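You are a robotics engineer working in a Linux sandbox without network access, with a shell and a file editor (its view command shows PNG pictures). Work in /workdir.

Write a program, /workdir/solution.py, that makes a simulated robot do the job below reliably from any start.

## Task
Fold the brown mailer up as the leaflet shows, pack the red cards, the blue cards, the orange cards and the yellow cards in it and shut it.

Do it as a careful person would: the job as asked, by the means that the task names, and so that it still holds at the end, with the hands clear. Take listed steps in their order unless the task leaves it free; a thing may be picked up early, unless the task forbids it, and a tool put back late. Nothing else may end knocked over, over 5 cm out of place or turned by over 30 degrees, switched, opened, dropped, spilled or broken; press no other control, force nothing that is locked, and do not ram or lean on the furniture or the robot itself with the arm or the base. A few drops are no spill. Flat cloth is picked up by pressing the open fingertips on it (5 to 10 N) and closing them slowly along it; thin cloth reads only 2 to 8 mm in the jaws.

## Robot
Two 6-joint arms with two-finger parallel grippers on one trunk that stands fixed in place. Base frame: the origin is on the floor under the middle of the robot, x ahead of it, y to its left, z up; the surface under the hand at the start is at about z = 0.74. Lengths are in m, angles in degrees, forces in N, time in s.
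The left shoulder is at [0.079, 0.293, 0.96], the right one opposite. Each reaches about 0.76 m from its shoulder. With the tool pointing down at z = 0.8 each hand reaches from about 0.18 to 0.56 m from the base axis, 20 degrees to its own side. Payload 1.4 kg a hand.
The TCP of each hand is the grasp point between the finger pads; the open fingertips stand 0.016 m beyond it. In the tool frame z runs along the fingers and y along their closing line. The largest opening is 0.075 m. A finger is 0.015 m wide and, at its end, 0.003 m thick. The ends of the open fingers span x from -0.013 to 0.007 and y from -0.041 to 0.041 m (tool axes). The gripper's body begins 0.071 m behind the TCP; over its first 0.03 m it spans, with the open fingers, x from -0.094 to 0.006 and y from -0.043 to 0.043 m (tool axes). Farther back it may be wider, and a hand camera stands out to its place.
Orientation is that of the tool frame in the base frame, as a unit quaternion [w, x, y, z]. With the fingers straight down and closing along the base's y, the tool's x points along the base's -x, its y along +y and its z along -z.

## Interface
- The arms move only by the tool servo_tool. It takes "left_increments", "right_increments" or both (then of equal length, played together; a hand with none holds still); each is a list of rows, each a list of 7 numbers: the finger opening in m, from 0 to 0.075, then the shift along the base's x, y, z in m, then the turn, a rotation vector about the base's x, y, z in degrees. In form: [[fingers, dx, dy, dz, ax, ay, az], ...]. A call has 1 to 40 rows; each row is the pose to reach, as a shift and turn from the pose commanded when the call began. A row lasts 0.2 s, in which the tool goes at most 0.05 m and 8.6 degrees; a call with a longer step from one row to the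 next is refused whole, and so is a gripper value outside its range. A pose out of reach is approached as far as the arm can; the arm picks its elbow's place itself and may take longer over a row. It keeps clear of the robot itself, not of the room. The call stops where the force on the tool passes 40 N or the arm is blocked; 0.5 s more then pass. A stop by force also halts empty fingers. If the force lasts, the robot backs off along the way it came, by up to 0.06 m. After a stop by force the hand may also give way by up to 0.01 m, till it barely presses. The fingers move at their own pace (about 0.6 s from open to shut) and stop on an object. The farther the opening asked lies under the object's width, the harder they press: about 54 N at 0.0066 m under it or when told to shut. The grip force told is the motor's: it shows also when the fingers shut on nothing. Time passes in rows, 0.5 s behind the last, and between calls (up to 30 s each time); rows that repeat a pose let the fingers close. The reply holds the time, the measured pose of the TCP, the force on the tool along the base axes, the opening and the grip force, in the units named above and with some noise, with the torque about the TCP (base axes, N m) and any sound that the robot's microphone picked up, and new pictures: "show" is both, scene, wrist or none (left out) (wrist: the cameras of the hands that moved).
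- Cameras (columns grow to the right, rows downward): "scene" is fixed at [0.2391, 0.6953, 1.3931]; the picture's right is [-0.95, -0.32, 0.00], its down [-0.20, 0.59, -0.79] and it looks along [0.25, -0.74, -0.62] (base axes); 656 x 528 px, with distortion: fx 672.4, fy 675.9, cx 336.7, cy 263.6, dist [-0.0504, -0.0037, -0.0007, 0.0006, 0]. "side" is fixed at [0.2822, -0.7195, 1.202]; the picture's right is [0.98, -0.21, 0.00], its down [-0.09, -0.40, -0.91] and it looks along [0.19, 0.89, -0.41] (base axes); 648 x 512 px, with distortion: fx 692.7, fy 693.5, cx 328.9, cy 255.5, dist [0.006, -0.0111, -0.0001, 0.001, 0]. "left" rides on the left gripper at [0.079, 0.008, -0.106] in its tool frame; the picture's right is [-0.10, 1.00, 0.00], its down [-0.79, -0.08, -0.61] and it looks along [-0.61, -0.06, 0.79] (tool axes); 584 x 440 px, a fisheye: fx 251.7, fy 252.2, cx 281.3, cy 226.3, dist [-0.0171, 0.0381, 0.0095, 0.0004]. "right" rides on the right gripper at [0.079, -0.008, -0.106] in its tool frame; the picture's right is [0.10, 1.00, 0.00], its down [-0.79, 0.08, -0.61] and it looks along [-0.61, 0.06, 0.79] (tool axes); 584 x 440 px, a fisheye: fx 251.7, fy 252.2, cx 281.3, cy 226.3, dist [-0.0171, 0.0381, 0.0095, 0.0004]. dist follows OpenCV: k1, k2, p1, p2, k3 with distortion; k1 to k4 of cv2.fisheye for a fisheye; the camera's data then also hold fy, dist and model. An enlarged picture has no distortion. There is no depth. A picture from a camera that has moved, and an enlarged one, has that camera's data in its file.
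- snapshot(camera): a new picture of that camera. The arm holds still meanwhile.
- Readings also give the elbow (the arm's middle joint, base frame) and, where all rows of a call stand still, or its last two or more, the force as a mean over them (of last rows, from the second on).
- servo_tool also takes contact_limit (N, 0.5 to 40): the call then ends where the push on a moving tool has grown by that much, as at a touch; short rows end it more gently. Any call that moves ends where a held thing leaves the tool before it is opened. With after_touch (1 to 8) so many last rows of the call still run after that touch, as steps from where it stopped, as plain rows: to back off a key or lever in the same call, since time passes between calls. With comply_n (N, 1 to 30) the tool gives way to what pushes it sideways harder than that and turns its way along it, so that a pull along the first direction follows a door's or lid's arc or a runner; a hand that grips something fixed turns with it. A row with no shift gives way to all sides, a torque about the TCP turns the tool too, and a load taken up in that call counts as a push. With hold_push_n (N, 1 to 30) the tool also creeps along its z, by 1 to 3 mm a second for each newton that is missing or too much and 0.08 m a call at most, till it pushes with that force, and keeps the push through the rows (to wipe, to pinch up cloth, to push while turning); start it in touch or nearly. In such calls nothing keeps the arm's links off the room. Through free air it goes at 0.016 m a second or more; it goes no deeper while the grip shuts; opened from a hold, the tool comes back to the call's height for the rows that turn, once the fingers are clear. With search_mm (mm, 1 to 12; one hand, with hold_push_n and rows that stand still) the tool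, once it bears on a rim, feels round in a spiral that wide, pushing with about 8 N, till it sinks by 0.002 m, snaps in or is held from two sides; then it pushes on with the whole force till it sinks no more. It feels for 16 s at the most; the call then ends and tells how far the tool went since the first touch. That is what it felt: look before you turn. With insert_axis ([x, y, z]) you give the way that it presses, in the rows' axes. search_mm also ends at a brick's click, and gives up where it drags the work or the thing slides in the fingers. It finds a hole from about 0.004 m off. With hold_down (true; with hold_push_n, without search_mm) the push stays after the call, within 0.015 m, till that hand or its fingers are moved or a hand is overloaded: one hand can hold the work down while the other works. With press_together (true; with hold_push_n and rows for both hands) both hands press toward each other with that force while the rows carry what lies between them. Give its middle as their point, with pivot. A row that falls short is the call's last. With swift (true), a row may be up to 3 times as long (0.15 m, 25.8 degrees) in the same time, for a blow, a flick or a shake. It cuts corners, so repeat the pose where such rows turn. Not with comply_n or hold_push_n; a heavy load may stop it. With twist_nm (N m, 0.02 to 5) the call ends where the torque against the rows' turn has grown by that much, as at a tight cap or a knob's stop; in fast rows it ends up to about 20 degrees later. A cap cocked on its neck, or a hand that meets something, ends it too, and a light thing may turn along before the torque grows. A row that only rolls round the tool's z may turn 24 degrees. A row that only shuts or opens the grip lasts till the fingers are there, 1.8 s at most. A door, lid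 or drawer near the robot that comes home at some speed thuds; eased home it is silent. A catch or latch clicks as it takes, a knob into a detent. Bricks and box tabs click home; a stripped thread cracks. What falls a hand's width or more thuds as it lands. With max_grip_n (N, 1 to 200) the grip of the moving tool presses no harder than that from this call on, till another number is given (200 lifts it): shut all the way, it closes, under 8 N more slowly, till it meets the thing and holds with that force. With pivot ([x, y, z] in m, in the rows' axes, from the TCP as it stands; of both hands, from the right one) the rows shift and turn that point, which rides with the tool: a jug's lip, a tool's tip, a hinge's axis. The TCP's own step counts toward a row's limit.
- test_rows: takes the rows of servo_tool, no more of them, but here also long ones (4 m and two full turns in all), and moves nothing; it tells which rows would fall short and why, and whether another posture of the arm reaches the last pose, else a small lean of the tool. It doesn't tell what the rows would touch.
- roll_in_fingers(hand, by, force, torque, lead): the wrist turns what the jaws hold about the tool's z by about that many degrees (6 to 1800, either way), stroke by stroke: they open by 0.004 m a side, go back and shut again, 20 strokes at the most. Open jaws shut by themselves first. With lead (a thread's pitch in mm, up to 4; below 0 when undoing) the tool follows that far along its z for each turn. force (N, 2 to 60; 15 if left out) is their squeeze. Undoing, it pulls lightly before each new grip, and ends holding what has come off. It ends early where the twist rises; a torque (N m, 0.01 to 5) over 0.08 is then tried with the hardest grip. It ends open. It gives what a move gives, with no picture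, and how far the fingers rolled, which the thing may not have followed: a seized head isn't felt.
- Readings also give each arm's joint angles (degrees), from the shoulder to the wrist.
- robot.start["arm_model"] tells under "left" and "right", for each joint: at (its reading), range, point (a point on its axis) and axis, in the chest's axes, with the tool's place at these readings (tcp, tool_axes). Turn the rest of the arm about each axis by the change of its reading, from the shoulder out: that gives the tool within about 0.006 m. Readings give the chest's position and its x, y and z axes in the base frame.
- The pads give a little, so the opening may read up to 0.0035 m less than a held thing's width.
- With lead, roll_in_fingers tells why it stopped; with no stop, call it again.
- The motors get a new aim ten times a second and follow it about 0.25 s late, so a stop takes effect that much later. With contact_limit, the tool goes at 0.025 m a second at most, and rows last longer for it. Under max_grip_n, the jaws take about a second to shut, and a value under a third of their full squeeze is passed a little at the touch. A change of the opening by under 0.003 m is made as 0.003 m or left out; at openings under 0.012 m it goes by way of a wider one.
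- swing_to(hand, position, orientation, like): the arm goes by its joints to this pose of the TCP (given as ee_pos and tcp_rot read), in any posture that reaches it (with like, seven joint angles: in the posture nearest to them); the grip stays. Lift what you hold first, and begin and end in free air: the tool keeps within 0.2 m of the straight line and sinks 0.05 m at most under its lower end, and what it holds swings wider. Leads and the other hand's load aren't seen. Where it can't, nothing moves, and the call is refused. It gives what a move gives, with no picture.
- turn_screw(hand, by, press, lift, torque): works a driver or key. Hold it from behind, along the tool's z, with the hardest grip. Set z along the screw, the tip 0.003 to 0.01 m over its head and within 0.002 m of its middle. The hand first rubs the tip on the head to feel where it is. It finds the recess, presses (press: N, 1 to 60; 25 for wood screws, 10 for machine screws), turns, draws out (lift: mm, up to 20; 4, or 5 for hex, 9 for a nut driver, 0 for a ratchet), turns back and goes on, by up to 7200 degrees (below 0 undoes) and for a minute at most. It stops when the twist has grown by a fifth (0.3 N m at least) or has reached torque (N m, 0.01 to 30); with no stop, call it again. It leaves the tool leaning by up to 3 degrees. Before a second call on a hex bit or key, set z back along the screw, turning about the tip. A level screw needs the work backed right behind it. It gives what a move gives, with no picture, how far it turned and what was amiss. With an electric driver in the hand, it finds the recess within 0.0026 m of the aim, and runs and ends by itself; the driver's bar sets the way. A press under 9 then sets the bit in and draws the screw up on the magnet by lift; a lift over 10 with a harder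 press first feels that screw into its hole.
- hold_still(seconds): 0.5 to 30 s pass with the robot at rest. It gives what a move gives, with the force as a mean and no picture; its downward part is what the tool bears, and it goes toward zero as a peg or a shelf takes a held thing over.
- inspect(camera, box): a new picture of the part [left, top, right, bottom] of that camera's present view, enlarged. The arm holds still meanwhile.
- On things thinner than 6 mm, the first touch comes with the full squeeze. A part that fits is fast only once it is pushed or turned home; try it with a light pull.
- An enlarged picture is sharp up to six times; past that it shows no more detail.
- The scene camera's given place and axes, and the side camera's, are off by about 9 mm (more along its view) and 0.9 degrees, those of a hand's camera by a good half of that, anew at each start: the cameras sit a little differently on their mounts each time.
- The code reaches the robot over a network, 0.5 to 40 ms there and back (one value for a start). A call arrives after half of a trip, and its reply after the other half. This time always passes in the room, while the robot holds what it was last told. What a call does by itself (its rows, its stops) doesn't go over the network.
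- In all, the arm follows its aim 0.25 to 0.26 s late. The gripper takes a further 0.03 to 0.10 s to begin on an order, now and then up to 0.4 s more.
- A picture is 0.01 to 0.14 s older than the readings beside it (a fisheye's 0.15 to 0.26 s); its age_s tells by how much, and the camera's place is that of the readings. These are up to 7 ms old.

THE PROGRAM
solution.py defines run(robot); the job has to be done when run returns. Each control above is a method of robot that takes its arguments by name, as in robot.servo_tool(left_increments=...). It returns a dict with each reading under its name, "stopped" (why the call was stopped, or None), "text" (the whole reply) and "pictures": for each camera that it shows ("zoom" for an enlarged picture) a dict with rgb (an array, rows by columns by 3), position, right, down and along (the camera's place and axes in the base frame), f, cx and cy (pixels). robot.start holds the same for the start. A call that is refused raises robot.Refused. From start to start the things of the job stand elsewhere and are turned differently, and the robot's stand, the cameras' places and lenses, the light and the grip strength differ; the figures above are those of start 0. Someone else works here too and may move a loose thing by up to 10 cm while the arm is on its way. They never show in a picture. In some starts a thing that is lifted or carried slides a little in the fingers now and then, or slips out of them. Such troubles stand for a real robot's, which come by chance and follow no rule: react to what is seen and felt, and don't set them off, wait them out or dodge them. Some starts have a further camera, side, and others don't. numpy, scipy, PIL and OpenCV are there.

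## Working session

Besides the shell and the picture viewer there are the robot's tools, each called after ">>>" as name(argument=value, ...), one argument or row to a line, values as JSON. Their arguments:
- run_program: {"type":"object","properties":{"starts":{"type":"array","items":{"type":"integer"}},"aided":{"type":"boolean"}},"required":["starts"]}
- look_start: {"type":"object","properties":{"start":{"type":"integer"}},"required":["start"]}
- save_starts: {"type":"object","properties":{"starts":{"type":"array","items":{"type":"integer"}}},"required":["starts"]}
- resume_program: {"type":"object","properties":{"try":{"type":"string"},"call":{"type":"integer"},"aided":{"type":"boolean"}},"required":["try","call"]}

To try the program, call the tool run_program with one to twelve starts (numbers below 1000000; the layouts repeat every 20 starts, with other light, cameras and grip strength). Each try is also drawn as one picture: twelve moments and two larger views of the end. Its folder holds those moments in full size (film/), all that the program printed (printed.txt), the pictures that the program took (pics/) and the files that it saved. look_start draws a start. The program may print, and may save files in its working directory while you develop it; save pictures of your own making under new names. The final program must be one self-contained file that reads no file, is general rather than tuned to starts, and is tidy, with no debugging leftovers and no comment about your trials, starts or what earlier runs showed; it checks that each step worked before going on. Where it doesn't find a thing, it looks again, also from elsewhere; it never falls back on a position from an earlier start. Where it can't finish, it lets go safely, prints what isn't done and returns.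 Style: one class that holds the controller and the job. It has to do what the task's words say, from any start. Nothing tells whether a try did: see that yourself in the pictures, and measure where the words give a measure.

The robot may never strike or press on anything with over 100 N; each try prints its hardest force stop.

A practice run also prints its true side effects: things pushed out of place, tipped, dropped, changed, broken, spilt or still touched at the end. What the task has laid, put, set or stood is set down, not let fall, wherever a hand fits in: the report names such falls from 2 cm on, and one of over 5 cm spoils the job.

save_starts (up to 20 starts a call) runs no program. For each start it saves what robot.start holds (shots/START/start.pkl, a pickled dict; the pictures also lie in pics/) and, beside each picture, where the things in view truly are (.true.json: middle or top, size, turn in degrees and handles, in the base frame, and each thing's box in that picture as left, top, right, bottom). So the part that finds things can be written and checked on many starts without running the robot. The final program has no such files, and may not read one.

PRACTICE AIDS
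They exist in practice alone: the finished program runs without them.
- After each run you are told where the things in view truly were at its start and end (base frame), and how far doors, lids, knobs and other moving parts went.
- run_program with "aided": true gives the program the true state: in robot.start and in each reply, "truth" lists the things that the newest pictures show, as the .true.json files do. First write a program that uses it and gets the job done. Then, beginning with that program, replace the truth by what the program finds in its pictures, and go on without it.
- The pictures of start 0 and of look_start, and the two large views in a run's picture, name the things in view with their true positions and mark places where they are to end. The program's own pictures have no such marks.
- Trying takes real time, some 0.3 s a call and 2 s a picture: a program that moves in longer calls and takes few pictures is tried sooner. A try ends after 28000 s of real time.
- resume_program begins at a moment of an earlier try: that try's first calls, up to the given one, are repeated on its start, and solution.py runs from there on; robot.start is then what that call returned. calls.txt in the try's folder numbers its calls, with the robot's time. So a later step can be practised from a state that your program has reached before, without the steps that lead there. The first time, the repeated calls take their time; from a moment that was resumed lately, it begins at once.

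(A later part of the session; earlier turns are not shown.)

```bash
cd /workdir && python3 tmp/sm.py 100 78 97 74
```

```text
74: <still 98.6> <calibration [12, 12] 5.9> . |cal=62| shift:b Pb settle(4.2,5.7) settle(3.5,4.8) <WARN moved blue [ 576. -200.] [ 564. -199.] #85> . shift:r Pr .. |arr=122| wL11 wL84 |wing=186| . flap73 wR11 wR94 |lid=301| back72 front12 front21 front85 iL14 iR13 |walls=413| feL89 beL89 feR90 beR92 |ears=547| front86 lid-75 |side1=611| lid-74 |side2=658| Pr <WARN moved red [493. 223.] [420.  27.] #674> . Pb . Po . drag:y . Py <WARN misplace 3> <WARN moved yellow [ 458. -221.] [364. -68.] #760> .. |packed=787| lid-73 lid-73 lid-73 lid-73 <SETBACK 975 j.close_box() the lid does not stay up>
78: <still 86.7> <calibration [12, 12] 6.2> . |cal=62| drag:o . shift:r Pr settle(5.6,4.6) settle(3.7,6.8) .. |arr=121| wL7 wL97 |wing=168| STOP#199(left 225 N ) op0.0 flap51 . flap64 wR7 wR96 |lid=302| back20 . back27 .. back70 . front10 front19 front82 settle(13.5,9.6) settle(9.6,5.3) iL0 iL1 iL12 iR14 |walls=554| feL90 beL89 feR90 beR91 |ears=691| front84 lid-82 |side1=752| lid-82 |side2=796| shift:r <WARN moved red [658. 110.] [646. 113.] #799> Pr(MOVED -11 2) . Pr <WARN misplace 0> <WARN moved red [431. 148.] [453.  -6.] #832> .. Pb . Po <WARN moved orange [564. 129.] [396. -14.] #896> . drag:y . Py . |packed=940| lid2 lid1 lid25 lid89 |end=1043| {settle(,) x7}
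97: <still 80.3> <calibration [12, 12] 6.2> . |cal=62| .. |arr=86| wL10 wL98 |wing=133| . flap70 settle(2.5,6.2) wR11 wR96 |lid=240| .. back74 front11 front22 front85 iL12 iR13 |walls=389| feL-8 beL88 feR-8 beR93 |ears=511| front85 back73 STOP#567(right 40 N ) op0.0 op9.9 wL92 .. front85(err6.1,3.) op2.2 wL91 . front85(err5.3,2.4) op2.2 wL91 front85 lid-76 |side1=755| feL-6 feL97 feL97 feL97 <SETBACK 934 j.build_sides([LEFT]) the mailer is not to be seen>
```

```bash
cd /workdir && wc src/* && cat src/00_head* src/08_class* src/10_arm*
```

```text
   176   1222   7553 src/00_head.py
   269   1836  13666 src/05_vision.py
     8     23    165 src/08_class.py
   208   1330  10925 src/10_arm.py
   151   1099   8878 src/20_look.py
   269   1883  15286 src/25_pack.py
   636   4310  34714 src/30_fold.py
   162   1499  12291 src/90_dev.py
     1     32    412 src/cfg.json
     4     20    463 src/x1.txt
  1884  13254 104353 total
"""Folds a roll-end mailer, packs four packs of cards in it and shuts it.

Lengths are in mm and angles in degrees, except joint angles (radians). The mailer's frame has its
origin in the middle of the base panel, u toward the lid, v to the left and w up.
"""
import re
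from collections import namedtuple
from contextlib import suppress
from functools import partial
from itertools import islice, product

import cv2
import numpy as np
from scipy.optimize import least_squares, minimize
from scipy.spatial.transform import Rotation

LEFT, RIGHT = 1, -1
HAND = {LEFT: 'left', RIGHT: 'right'}
JOINTS = [0, 1, 3, 4, 5, 6]
U, V, W = np.eye(3)

SERVO_GIVE = np.radians([0.72, 0.72, 0.72, 5.3, 5.3, 5.3])  # per N m
DRIVE_GIVE = np.radians([0.0, 0.04, 0.14, 0.5, 0.5, 0.5])  # per N m, unseen by the encoders
JOINT_LAG = np.radians([0.12, 0.3, 0.25, 0.2, 0.23, 0.14])  # from friction
BACKLASH = np.radians([0.12, 0, 0, 0, 0, 0])
LINK_WEIGHT = 9.81 * np.array([0.2, 1.47, 0.98, 0.47, 0.40, 0.75])
TIP = np.array([-3.0, 0.0, 16.0])
CORNER = np.array([3.0, 0.0, 16.0])  # of the fingertip, on the camera's side
# Balls that hold the gripper's body and its camera: x, y, z in the tool's frame, and the radius.
BULK = np.array([(90, 0, -118, 18), (45, 0, -125, 8), (-44, 0, -105, 28), (-44, 0, -135, 28), (-88, 0, -66, 10),
                 (-3, 38, -85, 10), (-3, -38, -85, 10), (-78, 35, -88, 10), (-78, -35, -88, 10)], float)
JOINT_MARGIN = np.radians([6, 6, 20, 6, 6, 6])
HALF = 1.5  # half the card's thickness
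COLOURS = 'red', 'blue', 'orange', 'yellow'
PACK = np.array([34, 22.5, 9])  # half of a pack's size
TILTS = 22, 30, 10, 37, 0, -12  # of the hand along a pack that it takes
# How a hand may lean to draw a pack along: a fingertip that leans by more than 43 degrees slips.
DRAG_TILTS = ((0, 38, 0), (0, 38, 20), (0, 25, 0), (25, 25, 0), (0, 25, 70), (-33, 20, 90), (33, 20, 0), (0, 38, 45),
              (0, 41, 10), (-38, 0, 90), (-38, 0, 110), (38, 0, -45), (-41, 0, 105))
# Each pack's place in the box, u and side, and how the hand rolls there to lean away from the nearer wall.
QUARTERS = dict(zip(COLOURS, [(30, LEFT, -16), (30, RIGHT, -16), (-26, LEFT, 11), (-26, RIGHT, 11)]))
PACKING_TILTS = 22, 28, 16  # of the hand, that keep it clear of the box's side walls
REACHES = 16, 12, 8, 6, 4, 3, 2, 2  # pixels searched for an edge, round by round
OUTLINE = 0.55  # the evidence of an edge that shows only as card against table
TABLE = 740.0
CELL = 4.0
GRID = np.stack(np.meshgrid(np.arange(80, 880, CELL), np.arange(-520, 520, CELL), TABLE, indexing='ij'), -1)[:, :, 0]
WORKTOP = GRID[50:140, 50:190]
GREEN = -0.04, 0.11, 100  # how red, how yellow and how bright the table top is

# Where a hand looks at the flat blank from: x, y, height, and how it leans out, ahead and swings.
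LOOKOUTS = [(360, 230, 130, 40, 10, 0), (400, 160, 110, 0, -25, -55), (290, 0, 130, -15, -15, -55),
            (290, -30, 160, 0, 42, 0), (290, 150, 160, -25, 42, 0), (360, 160, 110, 55, 42, 30),
            (330, 80, 110, 0, -25, 115), (480, 80, 160, -15, 5, 115), (380, 120, 140, 0, 20, 80),
            (440, 230, 110, -25, 42, 60), (440, 270, 170, 0, 15, 0), (300, 290, 170, 0, 5, 0)]

View = namedtuple('View', 'picture maps eye play')
Way = namedtuple('Way', 'pose grip push at', defaults=[np.zeros(3), TIP])
Fit = namedtuple('Fit', 'score box angles')
Panel = namedtuple('Panel', 'parent axis point outline')


def sin(a):
    return np.sin(np.radians(a))


def cos(a):
    return np.cos(np.radians(a))


def unit(v):
    return np.asarray(v, float) / np.linalg.norm(v)


def rot(v):
    return cv2.Rodrigues(np.asarray(v, float))[0]


def turn(axis, angle):
    return rot(np.asarray(axis) * np.radians(angle))


def rotvec(R):
    return Rotation.from_matrix(R).as_rotvec()


def pose(R, p):
    T = np.eye(4)
    T[:3, :3], T[:3, 3] = R, p
    return T


def inv(T):
    return pose(T[:3, :3].T, -T[:3, :3].T @ T[:3, 3])


def hinge(axis, point, radians):
    R = rot(np.asarray(axis) * radians)
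    return pose(R, point - R @ point)


def apply(T, P):
    return np.asarray(P, float) @ T[:3, :3].T + T[:3, 3]


def blend(A, B, t):
    R = rot(t * rotvec(B[:3, :3] @ A[:3, :3].T)) @ A[:3, :3]
    return pose(R, A[:3, 3] + t * (B[:3, 3] - A[:3, 3]))


def lean(side, out=0.0, ahead=0.0, swing=0.0):
    """Fingers down and camera toward the robot; the wrist then leans `out` to its side, the fingers
    point `ahead`, and the camera swings outward about the upright."""
    return turn(W, -side * swing) @ turn(U, -side * out) @ turn(V, 180 - ahead)


def inside(outline, P):
    x, y = P[:, 0, None], P[:, 1, None]
    a, b = outline, np.roll(outline, -1, 0)
    cross = (b[:, 0] - a[:, 0]) * (y - a[:, 1]) / (b[:, 1] - a[:, 1] + 1e-12) + a[:, 0]
    return (((a[:, 1] > y) != (b[:, 1] > y)) & (x < cross)).sum(1) % 2 == 1


def finger_points(grip, which=(1, -1)):
    """Points on the fingers' faces, in the tool's frame."""
    h = np.r_[np.arange(0, 40, 1.0), np.arange(40, 79, 3.0)][:, None]
    back = np.interp(h, [0, 48, 60, 66], [-9, -50, -72, -92])
    x = back + (3.5 - back) * np.linspace(0, 1, 7)
    thick = np.interp(h, [0, 26, 65], [2.5, 7, 23])
    faces = [np.broadcast_arrays(x, k * (grip / 2 + t), TIP[2] - h) for k in which for t in (0, thick)]
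    return np.concatenate([np.stack(f, -1).reshape(-1, 3) for f in faces])


def blank_panels():
    panels = {}

    def add(name, parent, axis, point, outline):
        panels[name] = Panel(parent, axis, np.array(point, float), np.array(outline, float))

    def mirror(points):
        return [(u, -v) for u, v in points][::-1]

    notch = [(-121.7 + 11 * cos(a), 11 * sin(a)) for a in np.linspace(90, -90, 7)]
    corner = [(278 + 20 * cos(a), 57 + 20 * sin(a)) for a in np.linspace(0, 90, 5)] + [(246.6, 77)]
    ear = [(67.3, 90), (120, 90), (117, 126), (104, 148.7), (71, 148.7), (67.3, 145)]
    half = [(61.2, 158.1), (58.5, 213.2), (46, 213.2), (43.5, 216.6), (24, 216.6), (21.5, 213.2)]
    wing = [(124, 82), (240, 82), (224, 130), (177, 130), (160, 122.3), (143, 111), (131, 98)]
    add('base', None, V, (0, 0, 0), [(-64, -93.3), (64, -93.3), (64, 93.3), (-64, 93.3)])
    add('front', 'base', V, (-64, 0, 0), [(-64, -90), (-64, 90), (-121.7, 90)] + notch + [(-121.7, -90)])
    add('back', 'base', -V, (64, 0, 0), [(64, -90), (122.3, -90), (122.3, 90), (64, 90)])
    add('lid', 'back', -V, (122.3, 0, 0), [(122.3, -82), (246.6, -82), (246.6, 82), (122.3, 82)])
    add('flap', 'lid', -V, (246.6, 0, 0), mirror(corner) + corner)
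    for s in HAND:
        for name, parent, v, outline in (
                ('back ear', 'back', 90, ear),
                ('front ear', 'front', 90, [(-u, v) for u, v in ear][::-1]),
                ('outer', 'base', 93.3, [(-65.5, 93.3), (65.5, 93.3), (65.5, 151.3), (-65.5, 151.3)]),
                ('top', ('outer', s), 151.3, [(-61.5, 151.3), (61.5, 151.3), (61.2, 158.1), (-61.2, 158.1)]),
                ('inner', ('top', s), 158.1, half + [(-u, v) for u, v in half][::-1]),
                ('wing', 'lid', 82, wing)):
            add((name, s), parent, s * U, (0, s * v, 0), outline if s > 0 else mirror(outline))
    return panels


PANELS = blank_panels()
BUILT = {**dict.fromkeys(list(PANELS)[1:], 90.0), 'lid': -72.0}


def panel_poses(angles):
    """Where each panel's flat coordinates lie in the mailer's frame, for these crease angles."""
    poses = {None: np.eye(4)}
    for name, p in PANELS.items():
        poses[name] = poses[p.parent] @ hinge(p.axis, p.point, np.radians(angles.get(name, 0)))
    return poses


class Setback(Exception):
    """A step did not work and trying again did not help."""


class Stopped(Setback):
    """A move ended before its last way point."""


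class MailerPacker:
    def __init__(self, robot):
        self.robot = robot
        self.reading = robot.start
        self.arm = {s: self.load_arm(s) for s in HAND}
        self.mount = {s: inv(self.read_pose(s)) @ camera_pose(self.reading['pictures'][HAND[s]]) for s in HAND}
        self.trim = {s: np.zeros(12) for s in HAND}
        self.stand = np.eye(4)
        self.aim = {s: self.read_pose(s) for s in HAND}
        self.goal = {s: Way(self.tool(s), 1000 * self.reading[HAND[s] + '_grip_width'], np.zeros(3)) for s in HAND}
        self.drive = {s: (self.joints(s), np.zeros(6)) for s in HAND}
        self.box = np.eye(4)
        self.angles = {}
        self.last_fit = Fit(0.7, self.box, {})
        self.locked = {}
        self.packs = {}
        self.packed = {}
        self.drags = []
        self.heard = []

    # ---- Kinematics ----

    def load_arm(self, s):
        start = self.robot.start
        model = start['arm_model'][HAND[s]]
        chest = pose(np.array(start['chest axes']).T, 1000 * np.array(start['chest position']))
        axes = Rotation.from_matrix(np.array(model['tool_axes']).T).as_matrix()
        return dict(at=np.radians(model['at'])[JOINTS], range=np.radians(model['range'])[JOINTS],
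                    point=apply(chest, 1000 * np.array(model['point'])[JOINTS]),
                    axis=np.array([unit(model['axis'][i]) for i in JOINTS]) @ chest[:3, :3].T,
                    tool=chest @ pose(axes, 1000 * np.array(model['tcp'])))

    def chain(self, s, q):
        """The tool's pose, and a point on and the axis of each joint."""
        arm, T, points, axes = self.arm[s], np.eye(4), [], []
        for point, axis, angle in zip(arm['point'], arm['axis'], q - arm['at']):
            points.append(T[:3, :3] @ point + T[:3, 3])
            axes.append(T[:3, :3] @ axis)
            T = T @ hinge(axis, point, angle)
        return T @ arm['tool'], np.array(points), np.array(axes)

    def solve(self, s, target, q):
        """The joint angles near q that put the tool at the target, and whether they do."""
        q = np.array(q, float)
        for _ in range(50):
            T, points, axes = self.chain(s, q)
            error = np.r_[(target[:3, 3] - T[:3, 3]) / 1000, rotvec(target[:3, :3] @ T[:3, :3].T)]
            if np.abs(error).max() < 2e-5:
                break
            J = np.vstack([np.cross(axes, T[:3, 3] - points).T / 1000, axes.T])
            step = np.linalg.solve(J.T @ J + 1e-5 * np.eye(6), J.T @ error)
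            q += step * min(1, 0.4 / np.abs(step).max())
        return q, np.abs(error).max() < 1e-3

    def weight_torque(self, s, q):
        T, P, axes = self.chain(s, q)
        centres = np.array([P[1], *(P[1:5] + P[2:6]) / 2, apply(T, [-35, 0, -100])])
        arms = np.array([LINK_WEIGHT[i:] @ (centres[i:] - P[i]) for i in range(6)]) / 1000
        return axes[:, 1] * arms[:, 0] - axes[:, 0] * arms[:, 1]

    def slack(self, s, q):
        """How far the joints truly lie from their readings."""
        return np.radians(self.trim[s][:6]) + DRIVE_GIVE * self.weight_torque(s, q)

    def read_pose(self, s):
        w, x, y, z = self.reading[HAND[s] + '_tcp_rot']
        return pose(Rotation.from_quat([x, y, z, w]).as_matrix(), 1000 * np.array(self.reading[HAND[s] + '_ee_pos']))

    def joints(self, s):
        return self.solve(s, self.read_pose(s), np.radians(self.reading[HAND[s] + '_joint angles'])[JOINTS])[0]

    def tool(self, s):
        q = self.joints(s)
        return self.stand @ self.chain(s, q + self.slack(s, q))[0]

    def tip(self, s, point=TIP):
        return apply(inv(self.box) @ self.tool(s), point)

    def load(self, s):
        """The force with which the fingertips push, from how far the joints trail their aims."""
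        q = self.joints(s)
        T, points, axes = self.chain(s, q)
        levers = np.cross(axes, apply(T, TIP) - points) / 1000
        weights = 1 / np.array([3, 3, 3, 1, 1, 1])
        torque = (self.solve(s, self.aim[s], q)[0] - self.drive[s][1] - q) / SERVO_GIVE
        return self.box[:3, :3].T @ np.linalg.lstsq(levers * weights[:, None], torque * weights, rcond=None)[0]

    def opening(self, s):
        return 1000 * self.reading[HAND[s] + '_grip_width']

    # ---- Motion ----

    def way(self, place, R, grip=0.0, point=TIP, push=(0, 0, 0)):
        """The tool's `point` at a place in the mailer's frame, pushing with a force in N."""
        return Way(self.box @ pose(R, place - R @ point), grip, self.box[:3, :3] @ push)

    def shifted(self, way, shift=(0, 0, 0), grip=None, push=(0, 0, 0)):
        R = self.box[:3, :3]
        return Way(pose(way.pose[:3, :3], way.pose[:3, 3] + R @ shift), way.grip if grip is None else grip, R @ push, way.at)

    def command(self, s, way, q):
        """The pose to ask for so that the soft arm reaches the way point and pushes as it says."""
        q, _ = self.solve(s, inv(self.stand) @ way.pose, q)
        T, points, axes = self.chain(s, q)
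        torque = np.cross(axes, apply(T, way.at) - points) @ way.push / 1000
        wanted = q - self.slack(s, q) + (SERVO_GIVE + DRIVE_GIVE) * torque
        last, lead = self.drive[s]
        self.drive[s] = wanted, np.clip(lead + 2 * (wanted - last), -JOINT_LAG, JOINT_LAG)
        return self.chain(s, sum(self.drive[s]))[0], q

    def move(self, paths, speed=120.0, rest=0, **options):
        """Runs the hands' way points side by side at a speed in mm/s."""
        paths = {s: [self.goal[s]] + (p if isinstance(p, list) else [p]) for s, p in paths.items()}
        rows = {s: [] for s in paths}
        q = {s: self.joints(s) for s in paths}
        for i in range(1, max(map(len, paths.values()))):
            legs = {s: (p[min(i - 1, len(p) - 1)], p[min(i, len(p) - 1)]) for s, p in paths.items()}
            count = max(self.row_count(a, b, speed) for a, b in legs.values())
            for s, (a, b) in legs.items():
                for t in np.arange(1, count + 1) / count:
                    way = Way(blend(a.pose, b.pose, t), *(x + t * (y - x) for x, y in zip(a[1:], b[1:])))
                    aim, q[s] = self.command(s, way, q[s])
                    rows[s].append((aim, way.grip))
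        for s in paths:
            rows[s] += rows[s][-1:] * rest
            self.goal[s] = paths[s][-1]
        self.play(rows, options)

    def lag(self, s):
        return self.place(self.goal[s]) - self.tip(s)

    def settle(self, s, within=1.0):
        """Takes out what the hand lies off its way point, unless something holds it off. Gives what is left."""
        for _ in range(4):
            before, asked = self.lag(s), self.aim[s]
            if not within < np.linalg.norm(before) < 20:
                break
            self.drive[s] = self.joints(s), self.drive[s][1]
            self.aim[s] = reached = self.chain(s, sum(self.drive[s]))[0]
            self.move({s: self.goal[s]}, rest=1)
            self.note('settle', np.linalg.norm(before), np.linalg.norm(self.lag(s))) if np.linalg.norm(before) > 2 else 0
            within *= 1.25
            if np.linalg.norm(before) > 4 and abs(self.lag(s) @ before / (before @ before) - 1) < 0.1:
                self.aim[s] = asked @ inv(reached) @ self.aim[s]
                break
        return np.linalg.norm(self.lag(s))

    def catch_up(self, *hands):
        """Pulls harder for as long as hands that draw something along trail their way points."""
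        for _ in range(5):
            lags = {s: self.box[:3, :3] @ self.lag(s) * (1, 1, 0) for s in hands}
            if max(map(np.linalg.norm, lags.values())) < 4:
                break
            self.move({s: self.goal[s]._replace(push=self.goal[s].push + 0.14 * np.clip(lag, -15, 15)) for s, lag in lags.items()}, speed=30, rest=1)

    @staticmethod
    def row_count(a, b, speed):
        shift = np.linalg.norm(b.pose[:3, 3] - a.pose[:3, 3]) + 2 * np.linalg.norm(b.push - a.push)
        angle = np.degrees(np.linalg.norm(rotvec(b.pose[:3, :3] @ a.pose[:3, :3].T)))
        return max(1, int(np.ceil(max(5 * shift / speed, angle / min(7, speed / 8), 1.5 * abs(b.grip - a.grip) / speed))))

    def play(self, rows, options):
        first = 45
        while any(rows.values()):
            rows, increments = self.limit_steps(rows, first), {}
            for s, path in rows.items():
                start, part = self.aim[s], path[:40]
                increments[HAND[s] + '_increments'] = [
                    np.r_[np.clip(grip, 0, 75) / 1000, (T[:3, 3] - start[:3, 3]) / 1000,
                          np.degrees(rotvec(T[:3, :3] @ start[:3, :3].T))].tolist() for T, grip in part]
                self.aim[s] = part[-1][0]
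            self.reading = self.robot.servo_tool(**increments, **options)
            text, done = self.reading['text'], 40
            self.heard += re.findall('click', text)
            if self.reading['stopped']:
                idle = {s: self.aim[s] for s in HAND if s not in rows}
                self.aim = {s: self.read_pose(s) for s in HAND}
                slip = re.search(r'row (\d+).*left the tool', text)
                if not slip:
                    self.goal = {s: Way(self.tool(s), self.goal[s].grip, np.zeros(3)) for s in HAND}
                    raise Stopped(self.reading['stopped'])
                done = max(1, int(slip[1])) - 1
                rows.update({s: [(T, self.goal[s].grip)] * len(rows[-s]) for s, T in idle.items()})
            elif 'short by' in text:
                self.aim.update({s: self.read_pose(s) for s in rows if re.search(rf'{HAND[s]} hand out of reach.*\b{len(part)} \(', text)})
            rows, first = {s: path[done:] for s, path in rows.items()}, 45 if done == 40 else 8

    def limit_steps(self, rows, longest):
        """Splits the rows that are longer than the robot takes, and the first into steps of that length."""
        last, split = {s: self.aim[s] for s in rows}, {s: [] for s in rows}
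        for row in zip(*rows.values()):
            steps = [inv(last[s]) @ T for s, (T, _) in zip(rows, row)]
            count = int(max(max(np.linalg.norm(D[:3, 3]) / longest, np.linalg.norm(rotvec(D[:3, :3])) / 0.14) for D in steps)) + 1
            for s, (T, grip) in zip(rows, row):
                split[s] += [(blend(last[s], T, (i + 1) / count), grip) for i in range(count)]
                last[s] = T
            longest = 45
        return split

    def against(self, angles, panel, spot, R, grip=0.0, finger=(1, -1), gap=0.0):
        """The way point with the fingertip behind a spot of a panel's outer face, as deep as lets the
        finger just touch the panel."""
        T = panel_poses(angles)[panel]
        point = TIP + V * np.mean(finger) * grip / 2
        points = (finger_points(grip, finger) - point) @ R.T @ T[:3, :3] + [*spot, 0]
        depth = points[inside(PANELS[panel].outline, points), 2].max(initial=0)
        return self.way(apply(T, [*spot, -HALF - depth - gap]), R, grip, point)
```

```bash
cd /workdir && cat src/05_vision* src/20_look*
```

```text
def rim(outline, step=5):
    """Points along an outline, and the outward direction at each."""
    points, normals = [], []
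    for a, b in zip(outline, np.roll(outline, -1, 0)):
        count = max(1, round(np.linalg.norm(b - a) / step))
        normal = unit([b[1] - a[1], a[0] - b[0]])
        points += [a + (b - a) * (i + 0.5) / count for i in range(count)]
        normals += [-normal if inside(outline, ((a + b) / 2 + normal)[None])[0] else normal] * count
    return np.c_[points, np.zeros(len(points))], np.c_[normals, np.zeros(len(points))]


RIM, RIM_OUT = map(np.concatenate, zip(*(rim(p.outline) for p in PANELS.values())))
RIM_PANEL = np.concatenate([[i] * len(rim(p.outline)[0]) for i, p in enumerate(PANELS.values())])


def frames(box, angles):
    poses = panel_poses(angles)
    return box @ np.array([poses[name] for name in PANELS])


def carried(poses, P):
    return np.einsum('nij,nj->ni', poses[:, :3, :3], P) + poses[:, :3, 3]


def first_hit(poses, eye, P, own):
    """How far behind each point the ray from the eye meets a panel other than the point's own."""
    behind = np.full(len(P), np.inf)
    for i, (T, panel) in enumerate(zip(poses, PANELS.values())):
        e, Q = apply(inv(T), eye), apply(inv(T), P)
        t = e[2] / (e[2] - Q[:, 2] + 1e-9)
        hit = e + t[:, None] * (Q - e)
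        near = np.flatnonzero((own != i) & (t > 0) & (hit[:, :2] > panel.outline.min(0)).all(1) & (hit[:, :2] < panel.outline.max(0)).all(1))
        near = near[inside(panel.outline, hit[near])]
        behind[near] = np.minimum(behind[near], (t[near] - 1) * np.linalg.norm(Q[near] - e, axis=1))
    return behind


def visible_rim(poses, eye, panels):
    """Of these panels' faces toward the eye, the rim points that show: their numbers and flat coordinates."""
    index = np.flatnonzero(np.isin(RIM_PANEL, panels))
    own = RIM_PANEL[index]
    T = poses[own]
    facing = ((eye - carried(T, RIM[index])) * T[:, :3, 2]).sum(1) / np.linalg.norm(eye - carried(T, RIM[index]), axis=1)
    flat = RIM[index] + HALF * np.sign(facing)[:, None] * W
    shows = (np.abs(facing) > 0.15) & (first_hit(poses, eye, carried(T, flat - 3.5 * RIM_OUT[index]), own) > 0)
    for beyond in (1, 3):
        shows &= first_hit(poses, eye, carried(T, RIM[index] + beyond * RIM_OUT[index]), own) > 2.5
    return index[shows], flat[shows]


def project(picture, P):
    """The pixels of points in the camera's frame."""
    fisheye = picture.get('model') == 'fisheye'
    radius = np.hypot(P[..., 0], P[..., 1]) + 1e-9
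    angle = np.minimum(np.arctan2(radius, P[..., 2]), 1.4 if fisheye else 0.85)
    t = angle if fisheye else np.tan(angle)
    t = t * np.polyval([*list(picture.get('dist', []))[:4 if fisheye else 2][::-1], 1], t * t)
    focal = picture['f'], picture.get('fy', picture['f'])
    return P[..., :2] * (t / radius)[..., None] * focal + (picture['cx'], picture['cy'])


def sample(image, pixels):
    return cv2.remap(image, np.float32(pixels), None, cv2.INTER_LINEAR).astype(np.float32)


def camera_pose(picture):
    axes = Rotation.from_matrix(np.c_[picture['right'], picture['down'], picture['along']])
    return pose(axes.as_matrix(), 1000 * np.array(picture['position']))


def materials(picture):
    """A picture's masks of card, table and paper and of the packs' colours, and its shade and hue.
    The green table top tells the camera's colour cast."""
    r, g, b = cv2.GaussianBlur(picture['rgb'].astype(np.float32), (0, 0), 0.7).transpose(2, 0, 1)
    red, yellow = (r - g) / (r + g + 8), (g - b) / (g + b + 8)
    top = sample(np.dstack([red, yellow, g]), project(picture, apply(inv(camera_pose(picture)), WORKTOP)))
    green = top[(top[..., 0] < 0.005) & (np.abs(top[..., 1] - 0.1) < 0.055) & (top[..., 2] > 50)] - GREEN
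    cast = np.median(np.r_[green, np.zeros((100, 3))], 0).astype(np.float32)
    red, yellow = red - cast[0], yellow - cast[1]
    orange = (red > np.where(r > 140, 0.16, 0.24)) & (yellow > 0.85 * red) & (yellow > 0.26)
    masks = dict(card=(red > 0.02) & (red < 0.24) & (yellow > 0.09) & (yellow < 0.22 + 0.9 * red) & (r > 25) & ~orange,
                 table=(red < 0.005) & (yellow > 0.02) & (yellow - red > 0.1) & (g > 25),
                 paper=(np.abs(red - 0.02) < 0.05) & (np.abs(yellow - 0.03) < 0.06) & (g > np.clip(135 + 1.3 * cast[2], 130, 200)),
                 red=(red > 0.2) & (yellow < 0.65 * red), orange=orange,
                 yellow=(red > 0) & (red < 0.16) & (yellow > 0.22 + 0.9 * red),
                 blue=(red < -0.05) & (yellow < -0.04))
    return {'shade': np.dstack([np.log(r + 12), 1.5 * red]), **{name: np.uint8(mask) for name, mask in masks.items()}}


def pixels(view, P):
    return project(view.picture, apply(inv(view.eye), P))


def from_above(view, material, height):
    """A material's mask on the map's grid, at a height over the table."""
    return sample(view.maps[material], pixels(view, GRID + height * W))


def edge_evidence(view, poses, reach, panels=range(len(PANELS)), outline=0.0):
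    """Searches the picture across each visible rim point for the end of a plain card face. Gives the
    points' numbers and flat coordinates, their pixels and normals, and the evidence in half pixels."""
    index, flat = visible_rim(poses, view.eye[:3, 3], panels)
    T, out = poses[RIM_PANEL[index]], RIM_OUT[index]
    at, along, beyond = (pixels(view, carried(T, flat + d)) for d in (0, np.cross(out, W), out))
    normal = (along - at)[:, ::-1] * (1, -1)
    normal *= (np.sign((normal * (beyond - at)).sum(1)) / (np.linalg.norm(normal, axis=1) + 1e-9))[:, None]
    lines = at[:, None] + np.arange(-reach - 7, reach + 1.1, 0.5)[:, None] * normal[:, None]
    if not len(at):
        return index, flat, at, normal, np.zeros((0, 4 * reach + 1))
    shade, card, table = (sample(view.maps[name], lines) for name in ('shade', 'card', 'table'))
    step = np.linalg.norm(shade[:, 4:] - shade[:, :-4], axis=2)
    rough = np.max([step[:, i:i - 12] for i in range(7)], 0)
    evidence = np.tanh(np.maximum(0, step[:, 12:] - 1.2 * rough - 0.02) / 0.2)
    evidence = np.maximum(evidence, outline * card[:, 10:-6] * table[:, 16:])
    return index, flat, at, normal, (evidence - 0.3) * card[:, 8:-8] - 0.5 * table[:, 8:-8]


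def support(views, box, angles, reach=1, **options):
    """For each rim point that the views should show, how well they do."""
    poses = frames(box, angles)
    return np.concatenate([edge_evidence(view, poses, reach, **options)[4].max(1) for view in views])


def agreement(views, box, angles):
    """The share of the mailer's edges that the views show, less much for each that has bare table in its place."""
    evidence = support(views, box, angles, outline=OUTLINE)
    return ((evidence > 0.2).sum() - 6 * (evidence < -0.4).sum()) / max(1, len(evidence))


def nudged(T, x):
    return T @ pose(rot(np.radians(x[3:])), x[:3])


def refine(views, box, angles, play, loose, reaches):
    """Fits the mailer's place, the crease angles in `loose` and the cameras' poses to the pictures' edges.
    `play` and `loose` tell how far each may be off; gives all three anew."""
    spread = np.r_[play, list(loose.values()), np.ravel([np.repeat(view.play, 3) for view in views])]
    first = 3 + len(loose)

    def state(x):
        x = x * spread
        return (nudged(box, np.r_[x[:2], 0, 0, 0, x[2]]), {**angles, **{n: angles.get(n, 0) + d for n, d in zip(loose, x[3:])}},
                [view._replace(eye=nudged(view.eye, d)) for view, d in zip(views, x[first:].reshape(-1, 6))])

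    def offsets(x, matches):
        *mailer, seen = state(x)
        poses = frames(*mailer)
        return np.concatenate([((pixels(view, carried(poses[own], flat)) - target) * normal).sum(1)
                               for view, (own, flat, target, normal) in zip(seen, matches)])

    x = np.zeros(len(spread))
    for reach in reaches:
        *mailer, seen = state(x)
        matches = []
        for view in seen:
            index, flat, at, normal, evidence = edge_evidence(view, frames(*mailer), reach)
            shifts = np.linspace(-reach, reach, evidence.shape[1])
            peak = shifts[(evidence - 0.3 * np.abs(shifts) / reach).argmax(1)]
            weights = np.maximum(0, evidence) ** 2 * (np.abs(shifts - peak[:, None]) <= 1.5)
            good = weights.max(1) > 0.01
            target = at[good] + normal[good] * (weights[good] @ shifts / weights[good].sum(1))[:, None]
            matches.append((RIM_PANEL[index[good]], flat[good], target, normal[good]))
        error = offsets(x, matches)
        J = np.array([offsets(x + d, matches) - error for d in 1e-4 * np.eye(len(x))]).T / 1e-4
        step, scale = np.zeros(len(x)), max(0.7, reach / 4)
        for _ in range(6):
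            weights = 0.4 / scale ** 2 / (1 + ((error + J @ step) / scale) ** 2) ** 1.5
            step = -np.linalg.solve(J.T @ (J * weights[:, None]) + np.eye(len(x)), J.T @ (weights * error) + x)
        x += step
    return state(x)


def footprint(outlines):
    """A mask on the map's grid of what the hulls of these sets of points cover."""
    mask = np.zeros(GRID.shape[:2], np.uint8)
    for outline in outlines:
        cells = (np.asarray(outline)[:, 1::-1] - GRID[0, 0, 1::-1]) / CELL
        cv2.fillConvexPoly(mask, cv2.convexHull(np.int32(np.round(16 * cells))), 1, shift=4)
    return mask


def panel_corners(box, angles):
    return [apply(T, np.c_[p.outline, np.zeros(len(p.outline))]) for T, p in zip(frames(box, angles), PANELS.values())]


def grown(mask, by):
    """The mask grown by so many mm, or shrunk where that is below zero."""
    if by < 0:
        return ~grown(mask == 0, -by)
    return cv2.distanceTransform(np.uint8(mask == 0), cv2.DIST_L2, 5) <= by / CELL


def find_shape(views, box, angles, turns, within):
    """The mailer's rough place near the given one, from its shape against the table."""
    row, column = np.int32(np.round((box[:2, 3] - GRID[0, 0, :2]) / CELL))
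    n = int(within / CELL)
    seen = [np.pad(from_above(view, 'card', 2) - from_above(view, 'table', 2), n) for view in views]
    best = -np.inf, None
    for angle in turns:
        turned, scores = nudged(box, [0, 0, 0, 0, 0, angle]), 0
        for view, image in zip(views, seen):
            eye = view.eye[:3, 3]
            shape = footprint([eye + (P - eye) * (eye[2] - TABLE - 2) / np.maximum(eye[2] - P[:, 2:], 30) for P in panel_corners(turned, angles)])
            template = 0.4 * shape + 0.6 * (shape > grown(shape, -28)) - (grown(shape, 28) > shape)
            scores = scores + cv2.matchTemplate(image, np.float32(template), cv2.TM_CCORR)
        if scores.max() > best[0]:
            shift = CELL * (np.array(np.unravel_index(scores.argmax(), scores.shape)) - n)
            best = scores.max(), pose(np.eye(3), [*shift, 0]) @ turned
    return best[1]


def family(name):
    """The numbers of a panel and of all that hang on it."""
    return [list(PANELS).index(name)] + [i for child, p in PANELS.items() if p.parent == name for i in family(child)]


def scan_crease(views, box, angles, name, lowest, highest):
    """The angle of a crease at which the pictures show its panels' edges best."""
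    tried = np.arange(lowest, highest + 1, 2.5)
    scores = [support(views, box, {**angles, name: a}, 2, panels=family(name)).sum() for a in tried]
    return tried[np.argmax(scores - 0.03 * np.abs(tried - angles.get(name, 0)))]


def pack_corners(T):
    return apply(T, PACK * [(x, y, z) for z in (1, -1) for x, y in ((1, 1), (1, -1), (-1, -1), (-1, 1))])


def covered(packs, margin=0):
    return grown(footprint(map(pack_corners, packs)), margin)


def pack_pixels(views, colour, T):
    """Of the pixels that a pack at that pose covers: how many have its colour, its label's, and a wrong one."""
    counts = np.zeros(3)
    for view in views:
        hull = cv2.convexHull(np.float32(pixels(view, pack_corners(T))))[:, 0]
        low = np.maximum(np.int32(hull.min(0)) - 2, 0)
        window = np.s_[low[1]:max(0, int(hull[:, 1].max()) + 3), low[0]:max(0, int(hull[:, 0].max()) + 3)]
        part = {name: image[window] for name, image in view.maps.items()}
        wrong = 0.3 * part['card'] + sum(part[name] for name in ('table', *COLOURS) if name != colour)
        if wrong.size:
            mask = cv2.fillConvexPoly(np.zeros(wrong.shape, np.uint8), np.int32(16 * (hull - low)), 255, cv2.LINE_AA, 4) / 255
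            counts += [(mask * image).sum() for image in (part[colour], part['paper'], wrong)]
    return counts


def find_pack(views, colour, where):
    """The pose of the pack of that colour that lies flat within a mask of the map, or None."""
    tint, label = (sum(from_above(view, name, 18) for view in views) for name in (colour, 'paper'))
    tint, label = cv2.GaussianBlur(tint, (0, 0), 4), cv2.GaussianBlur(label, (0, 0), 2.5)
    likely = where * (tint + np.minimum(tint, label))
    spot = GRID[np.unravel_index(likely.argmax(), likely.shape)] + PACK[2] * W

    def at(x):
        return pose(turn(W, 2 * x[2]), spot + [x[0], x[1], 0])

    fits = [minimize(lambda x: pack_pixels(views, colour, at(x)) @ (-1, -0.7, 1), start, method='Nelder-Mead',
                     options=dict(initial_simplex=start + np.r_[np.zeros((1, 3)), 7 * np.eye(3)], xatol=0.2, fatol=2))
            for start in np.outer([0, 30, 60], W)]
    T = at(min(fits, key=lambda fit: fit.fun).x)
    tint, label, wrong = pack_pixels(views, colour, T)
    return T if tint > max(100, 1.2 * wrong, 0.4 * label) else None


def on_map(image, P):
    cells = np.clip(np.round((P[..., :2] - GRID[0, 0, :2]) / CELL).astype(int), 0, np.array(image.shape) - 1)
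    return image[cells[..., 0], cells[..., 1]]


    # ---- Seeing ----

    def posture(self, s):
        """The joint angles, with the gears' backlash on the side that they last moved from."""
        return self.joints(s) - BACKLASH * self.drive[s][1] / JOINT_LAG

    def eye(self, s, q):
        return nudged(self.stand @ self.chain(s, q + self.slack(s, q))[0] @ self.mount[s], self.trim[s][6:])

    def picture(self, camera):
        picture = self.robot.snapshot(camera=camera)['pictures'][camera]
        return View(picture, materials(picture), camera_pose(picture), (9, 0.9))

    def view(self, s):
        return self.picture(HAND[s])._replace(eye=self.eye(s, self.posture(s)), play=(0.7, 0.2))

    def lookout(self, s, x, y, height, *tilt):
        R = lean(s, *tilt)
        return Way(pose(R, [x, np.clip(self.box[1, 3], -40, 40) + s * y, TABLE + height] - R @ TIP), 75, np.zeros(3))

    def tour(self, lookouts):
        """Takes each hand's camera round the lookouts; gives the hand, its posture and the view of each."""
        shots = []
        self.move({s: self.lookout(s, *lookouts[-1]) for s in HAND})
        for s in HAND:
            for place in lookouts:
                self.move({s: self.lookout(s, *place)}, speed=160, rest=1)
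                shots.append((s, self.posture(s), self.view(s)))
        return shots

    def fit_arms(self, sights):
        """Sets the joints' offsets, the cameras' mounts, the trunk's stand and the blank's place so that
        each posture puts its camera where its picture of the blank was taken from."""
        box, spread = self.box, np.r_[12, 12, 1.2, 5, 0.5, 1, np.tile([1, 1, 1, 2, 2, 2, 4, 4, 5, 0.5, 0.5, 0.5], 2)]

        def errors(x):
            y = x * spread
            self.box = nudged(box, [*y[:2], 0, 0, 0, y[2]])
            self.stand = hinge([*y[4:6], 0], np.array([380, 0, TABLE]), np.radians(1)) @ pose(np.eye(3), y[3] * W)
            self.trim = dict(zip(HAND, y[6:].reshape(2, 12)))
            gaps = [self.mount[s] @ inv(self.box @ seen) @ self.eye(s, q) @ inv(self.mount[s]) for s, q, seen in sights]
            return np.r_[np.ravel([np.r_[D[:3, 3], 3 * np.degrees(rotvec(D[:3, :3]))] for D in gaps]) / 0.6, x]

        fit = least_squares(errors, np.zeros(len(spread)), loss='soft_l1', f_scale=2, max_nfev=15)
        return 0.6 * np.linalg.norm(errors(fit.x)[:6 * len(sights)]) / np.sqrt(1 + 6 * len(sights))

    def sight(self, view, search):
        """The view with its camera where the flat blank's edges put it, or None if they do not show."""
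        if search:
            seen = find_shape([view], self.box, {}, np.arange(-9, 10, 3), 60)
            view = view._replace(eye=self.box @ inv(seen) @ view.eye)
        view, = refine([view._replace(play=(15, 3))], self.box, {}, (0.01,) * 3, {}, REACHES if search else REACHES[2:])[2]
        evidence = support([view], self.box, {})
        return view if (evidence > 0.2).sum() > max(120, 3 * (evidence < -0.15).sum()) else None

    def find_blank(self):
        """Finds the flat blank with the fixed cameras; gives the scene camera's pose in its frame."""
        views = [self.picture(camera) for camera in ('scene', 'side') if camera in self.robot.start['pictures']]
        rough = find_shape(views, pose(np.eye(3), [330, 0, TABLE + HALF]), {}, np.arange(-45, 46, 3), 220)
        self.box, _, views = refine(views, rough, {}, (10, 10, 3), {}, REACHES)
        return inv(self.box) @ views[0].eye

    def calibrate(self):
        """The arms lie some degrees from their readings: measures that against the flat blank, which
        has to lie still meanwhile. Gives the views that it took."""
        for _ in range(4):
            scene = self.find_blank()
            shots = self.tour(LOOKOUTS)
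            self.log('tour', [(s, q, view.picture) for s, q, view in shots])
            still = agreement([self.picture('scene')._replace(eye=self.box @ scene)], self.box, {})
            self.note('still', 100 * still)
            if still < 0.1:
                continue
            for search in (True, False):
                views = [self.sight(view._replace(eye=self.eye(s, q)), search) for s, q, view in shots]
                sights = [(s, q, inv(self.box) @ view.eye) for (s, q, _), view in zip(shots, views) if view]
                error = self.fit_arms(sights)
            self.note('calibration', [sum(t[0] == s for t in sights) for s in HAND], error * 10)
            if error < 1.5 and all(sum(hand == s for hand, *_ in sights) > 6 for s in HAND):
                self.scene = self.box @ scene
                return [view._replace(eye=self.eye(s, q)) for s, q, view in shots]
        raise Setback('the flat blank is not to be seen')

    def survey(self, views):
        """Maps the table, the packs, and how high the other things stand."""
        green, paper = (sum(from_above(view, name, 0) for view in views) for name in ('table', 'paper'))
        self.table = footprint([GRID[grown(grown(green >= 4, -8), 8)]]) > 0
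        self.ground = np.zeros(self.table.shape)
        self.find_packs(views)
        loose = grown(footprint(panel_corners(self.box, {}) + [pack_corners(T) for T in self.packs.values()]), 12)
        other = grown(grown((green < 2) & ~loose & (GRID[..., 0] > GRID[self.table][:, 0].min() + 20), -8), 8) & grown(self.table, -10)
        leaflet = 1.9 * CELL * np.cumsum(other & (paper >= 2) & (GRID[..., 0] > 550), 0)
        self.ground = np.max([60 * other, leaflet * grown(grown(leaflet, -20), 32), 125 * (GRID[..., 0] < 175)], 0)
        self.choose_stations()

    def choose_stations(self):
        """The lid is creased near the robot, the back wall where the table bears all of the base, and
        the rest farther out; all as far left as leaves the packs room."""
        x, y, _ = GRID[self.table].T
        middle = np.clip(y[np.abs(x - 480) < 40].max() - 284, -52, 80)
        self.edge = x[np.abs(y - middle) < 20].min()
        ahead = 275, np.clip(self.edge + 90, 275, 360), 395
        self.near, self.borne, self.far = (pose(np.eye(3), [x, middle, TABLE + HALF]) for x in ahead)
        self.station = self.near

    def find_packs(self, views, colours=COLOURS, within=150):
        """Finds packs on the table, each near where it was last if that is known. Tells whether all were seen."""
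        seen = True
        for colour in (colour for colour in colours if colour not in self.packed):
            near = covered([self.packs[colour]], within) if colour in self.packs else True
            T = find_pack(views, colour, self.table & (self.ground == 0) & near)
            if T is None:
                seen = False
            else:
                self.packs[colour] = T
        return seen

    def match(self, views, box, angles, creases):
        """The mailer's place and crease angles near the expected ones, and how well the views bear them out."""
        angles = {**angles, **self.locked}
        box, _, views = refine(views, box, angles, (8, 8, 3), {}, REACHES[1:6])
        for name in creases:
            expected = angles.get(name, 0)
            angles[name] = scan_crease(views, box, angles, name, expected - max(45, expected), min(expected + 45, 95 if name == 'front' else 120))
        box, angles, views = refine(views, box, angles, (3, 3, 1), {name: 3.0 for name in angles if name not in self.locked}, REACHES[3:])
        return Fit(agreement(views, box, angles), box, angles)

    def look(self, *creases, hands=HAND):
        """Finds the mailer and the packs anew, and measures the creases named."""
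        for ahead in (0, 80):
            self.park(*hands, ahead=ahead)
            views = [self.view(s) for s in hands] + [self.picture('scene')._replace(eye=self.scene, play=(1, 0.1))]
            self.log('look', ([(v.picture, v.eye, v.play) for v in views], self.box, dict(self.angles), creases))
            fit = self.match(views, self.box, self.angles, creases)
            for undone in (0, 1, 0.5):
                if fit.score < 0.75 * self.last_fit.score:
                    angles = {name: a + undone * (self.last_fit.angles.get(name, 0) - a) for name, a in self.angles.items()}
                    other = self.match(views, find_shape(views, self.box, angles, np.arange(-36, 37, 3), 140), angles, creases)
                    fit = other if other.score > fit.score + 0.03 else fit
            if np.linalg.norm((fit.box - self.box)[:2, 3]) > 15:
                fit = self.match(views, fit.box, fit.angles, creases)
            self.share = fit.score
            if fit.score > 0.15:
                self.last_fit, self.box, self.angles = fit, fit.box, dict(fit.angles)
                self.find_packs(views)
                return
            creases = self.loose_creases()
        raise Setback('the mailer is not to be seen')

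    def loose_creases(self):
        return [name for name in PANELS if name in self.angles and name not in self.locked]
```

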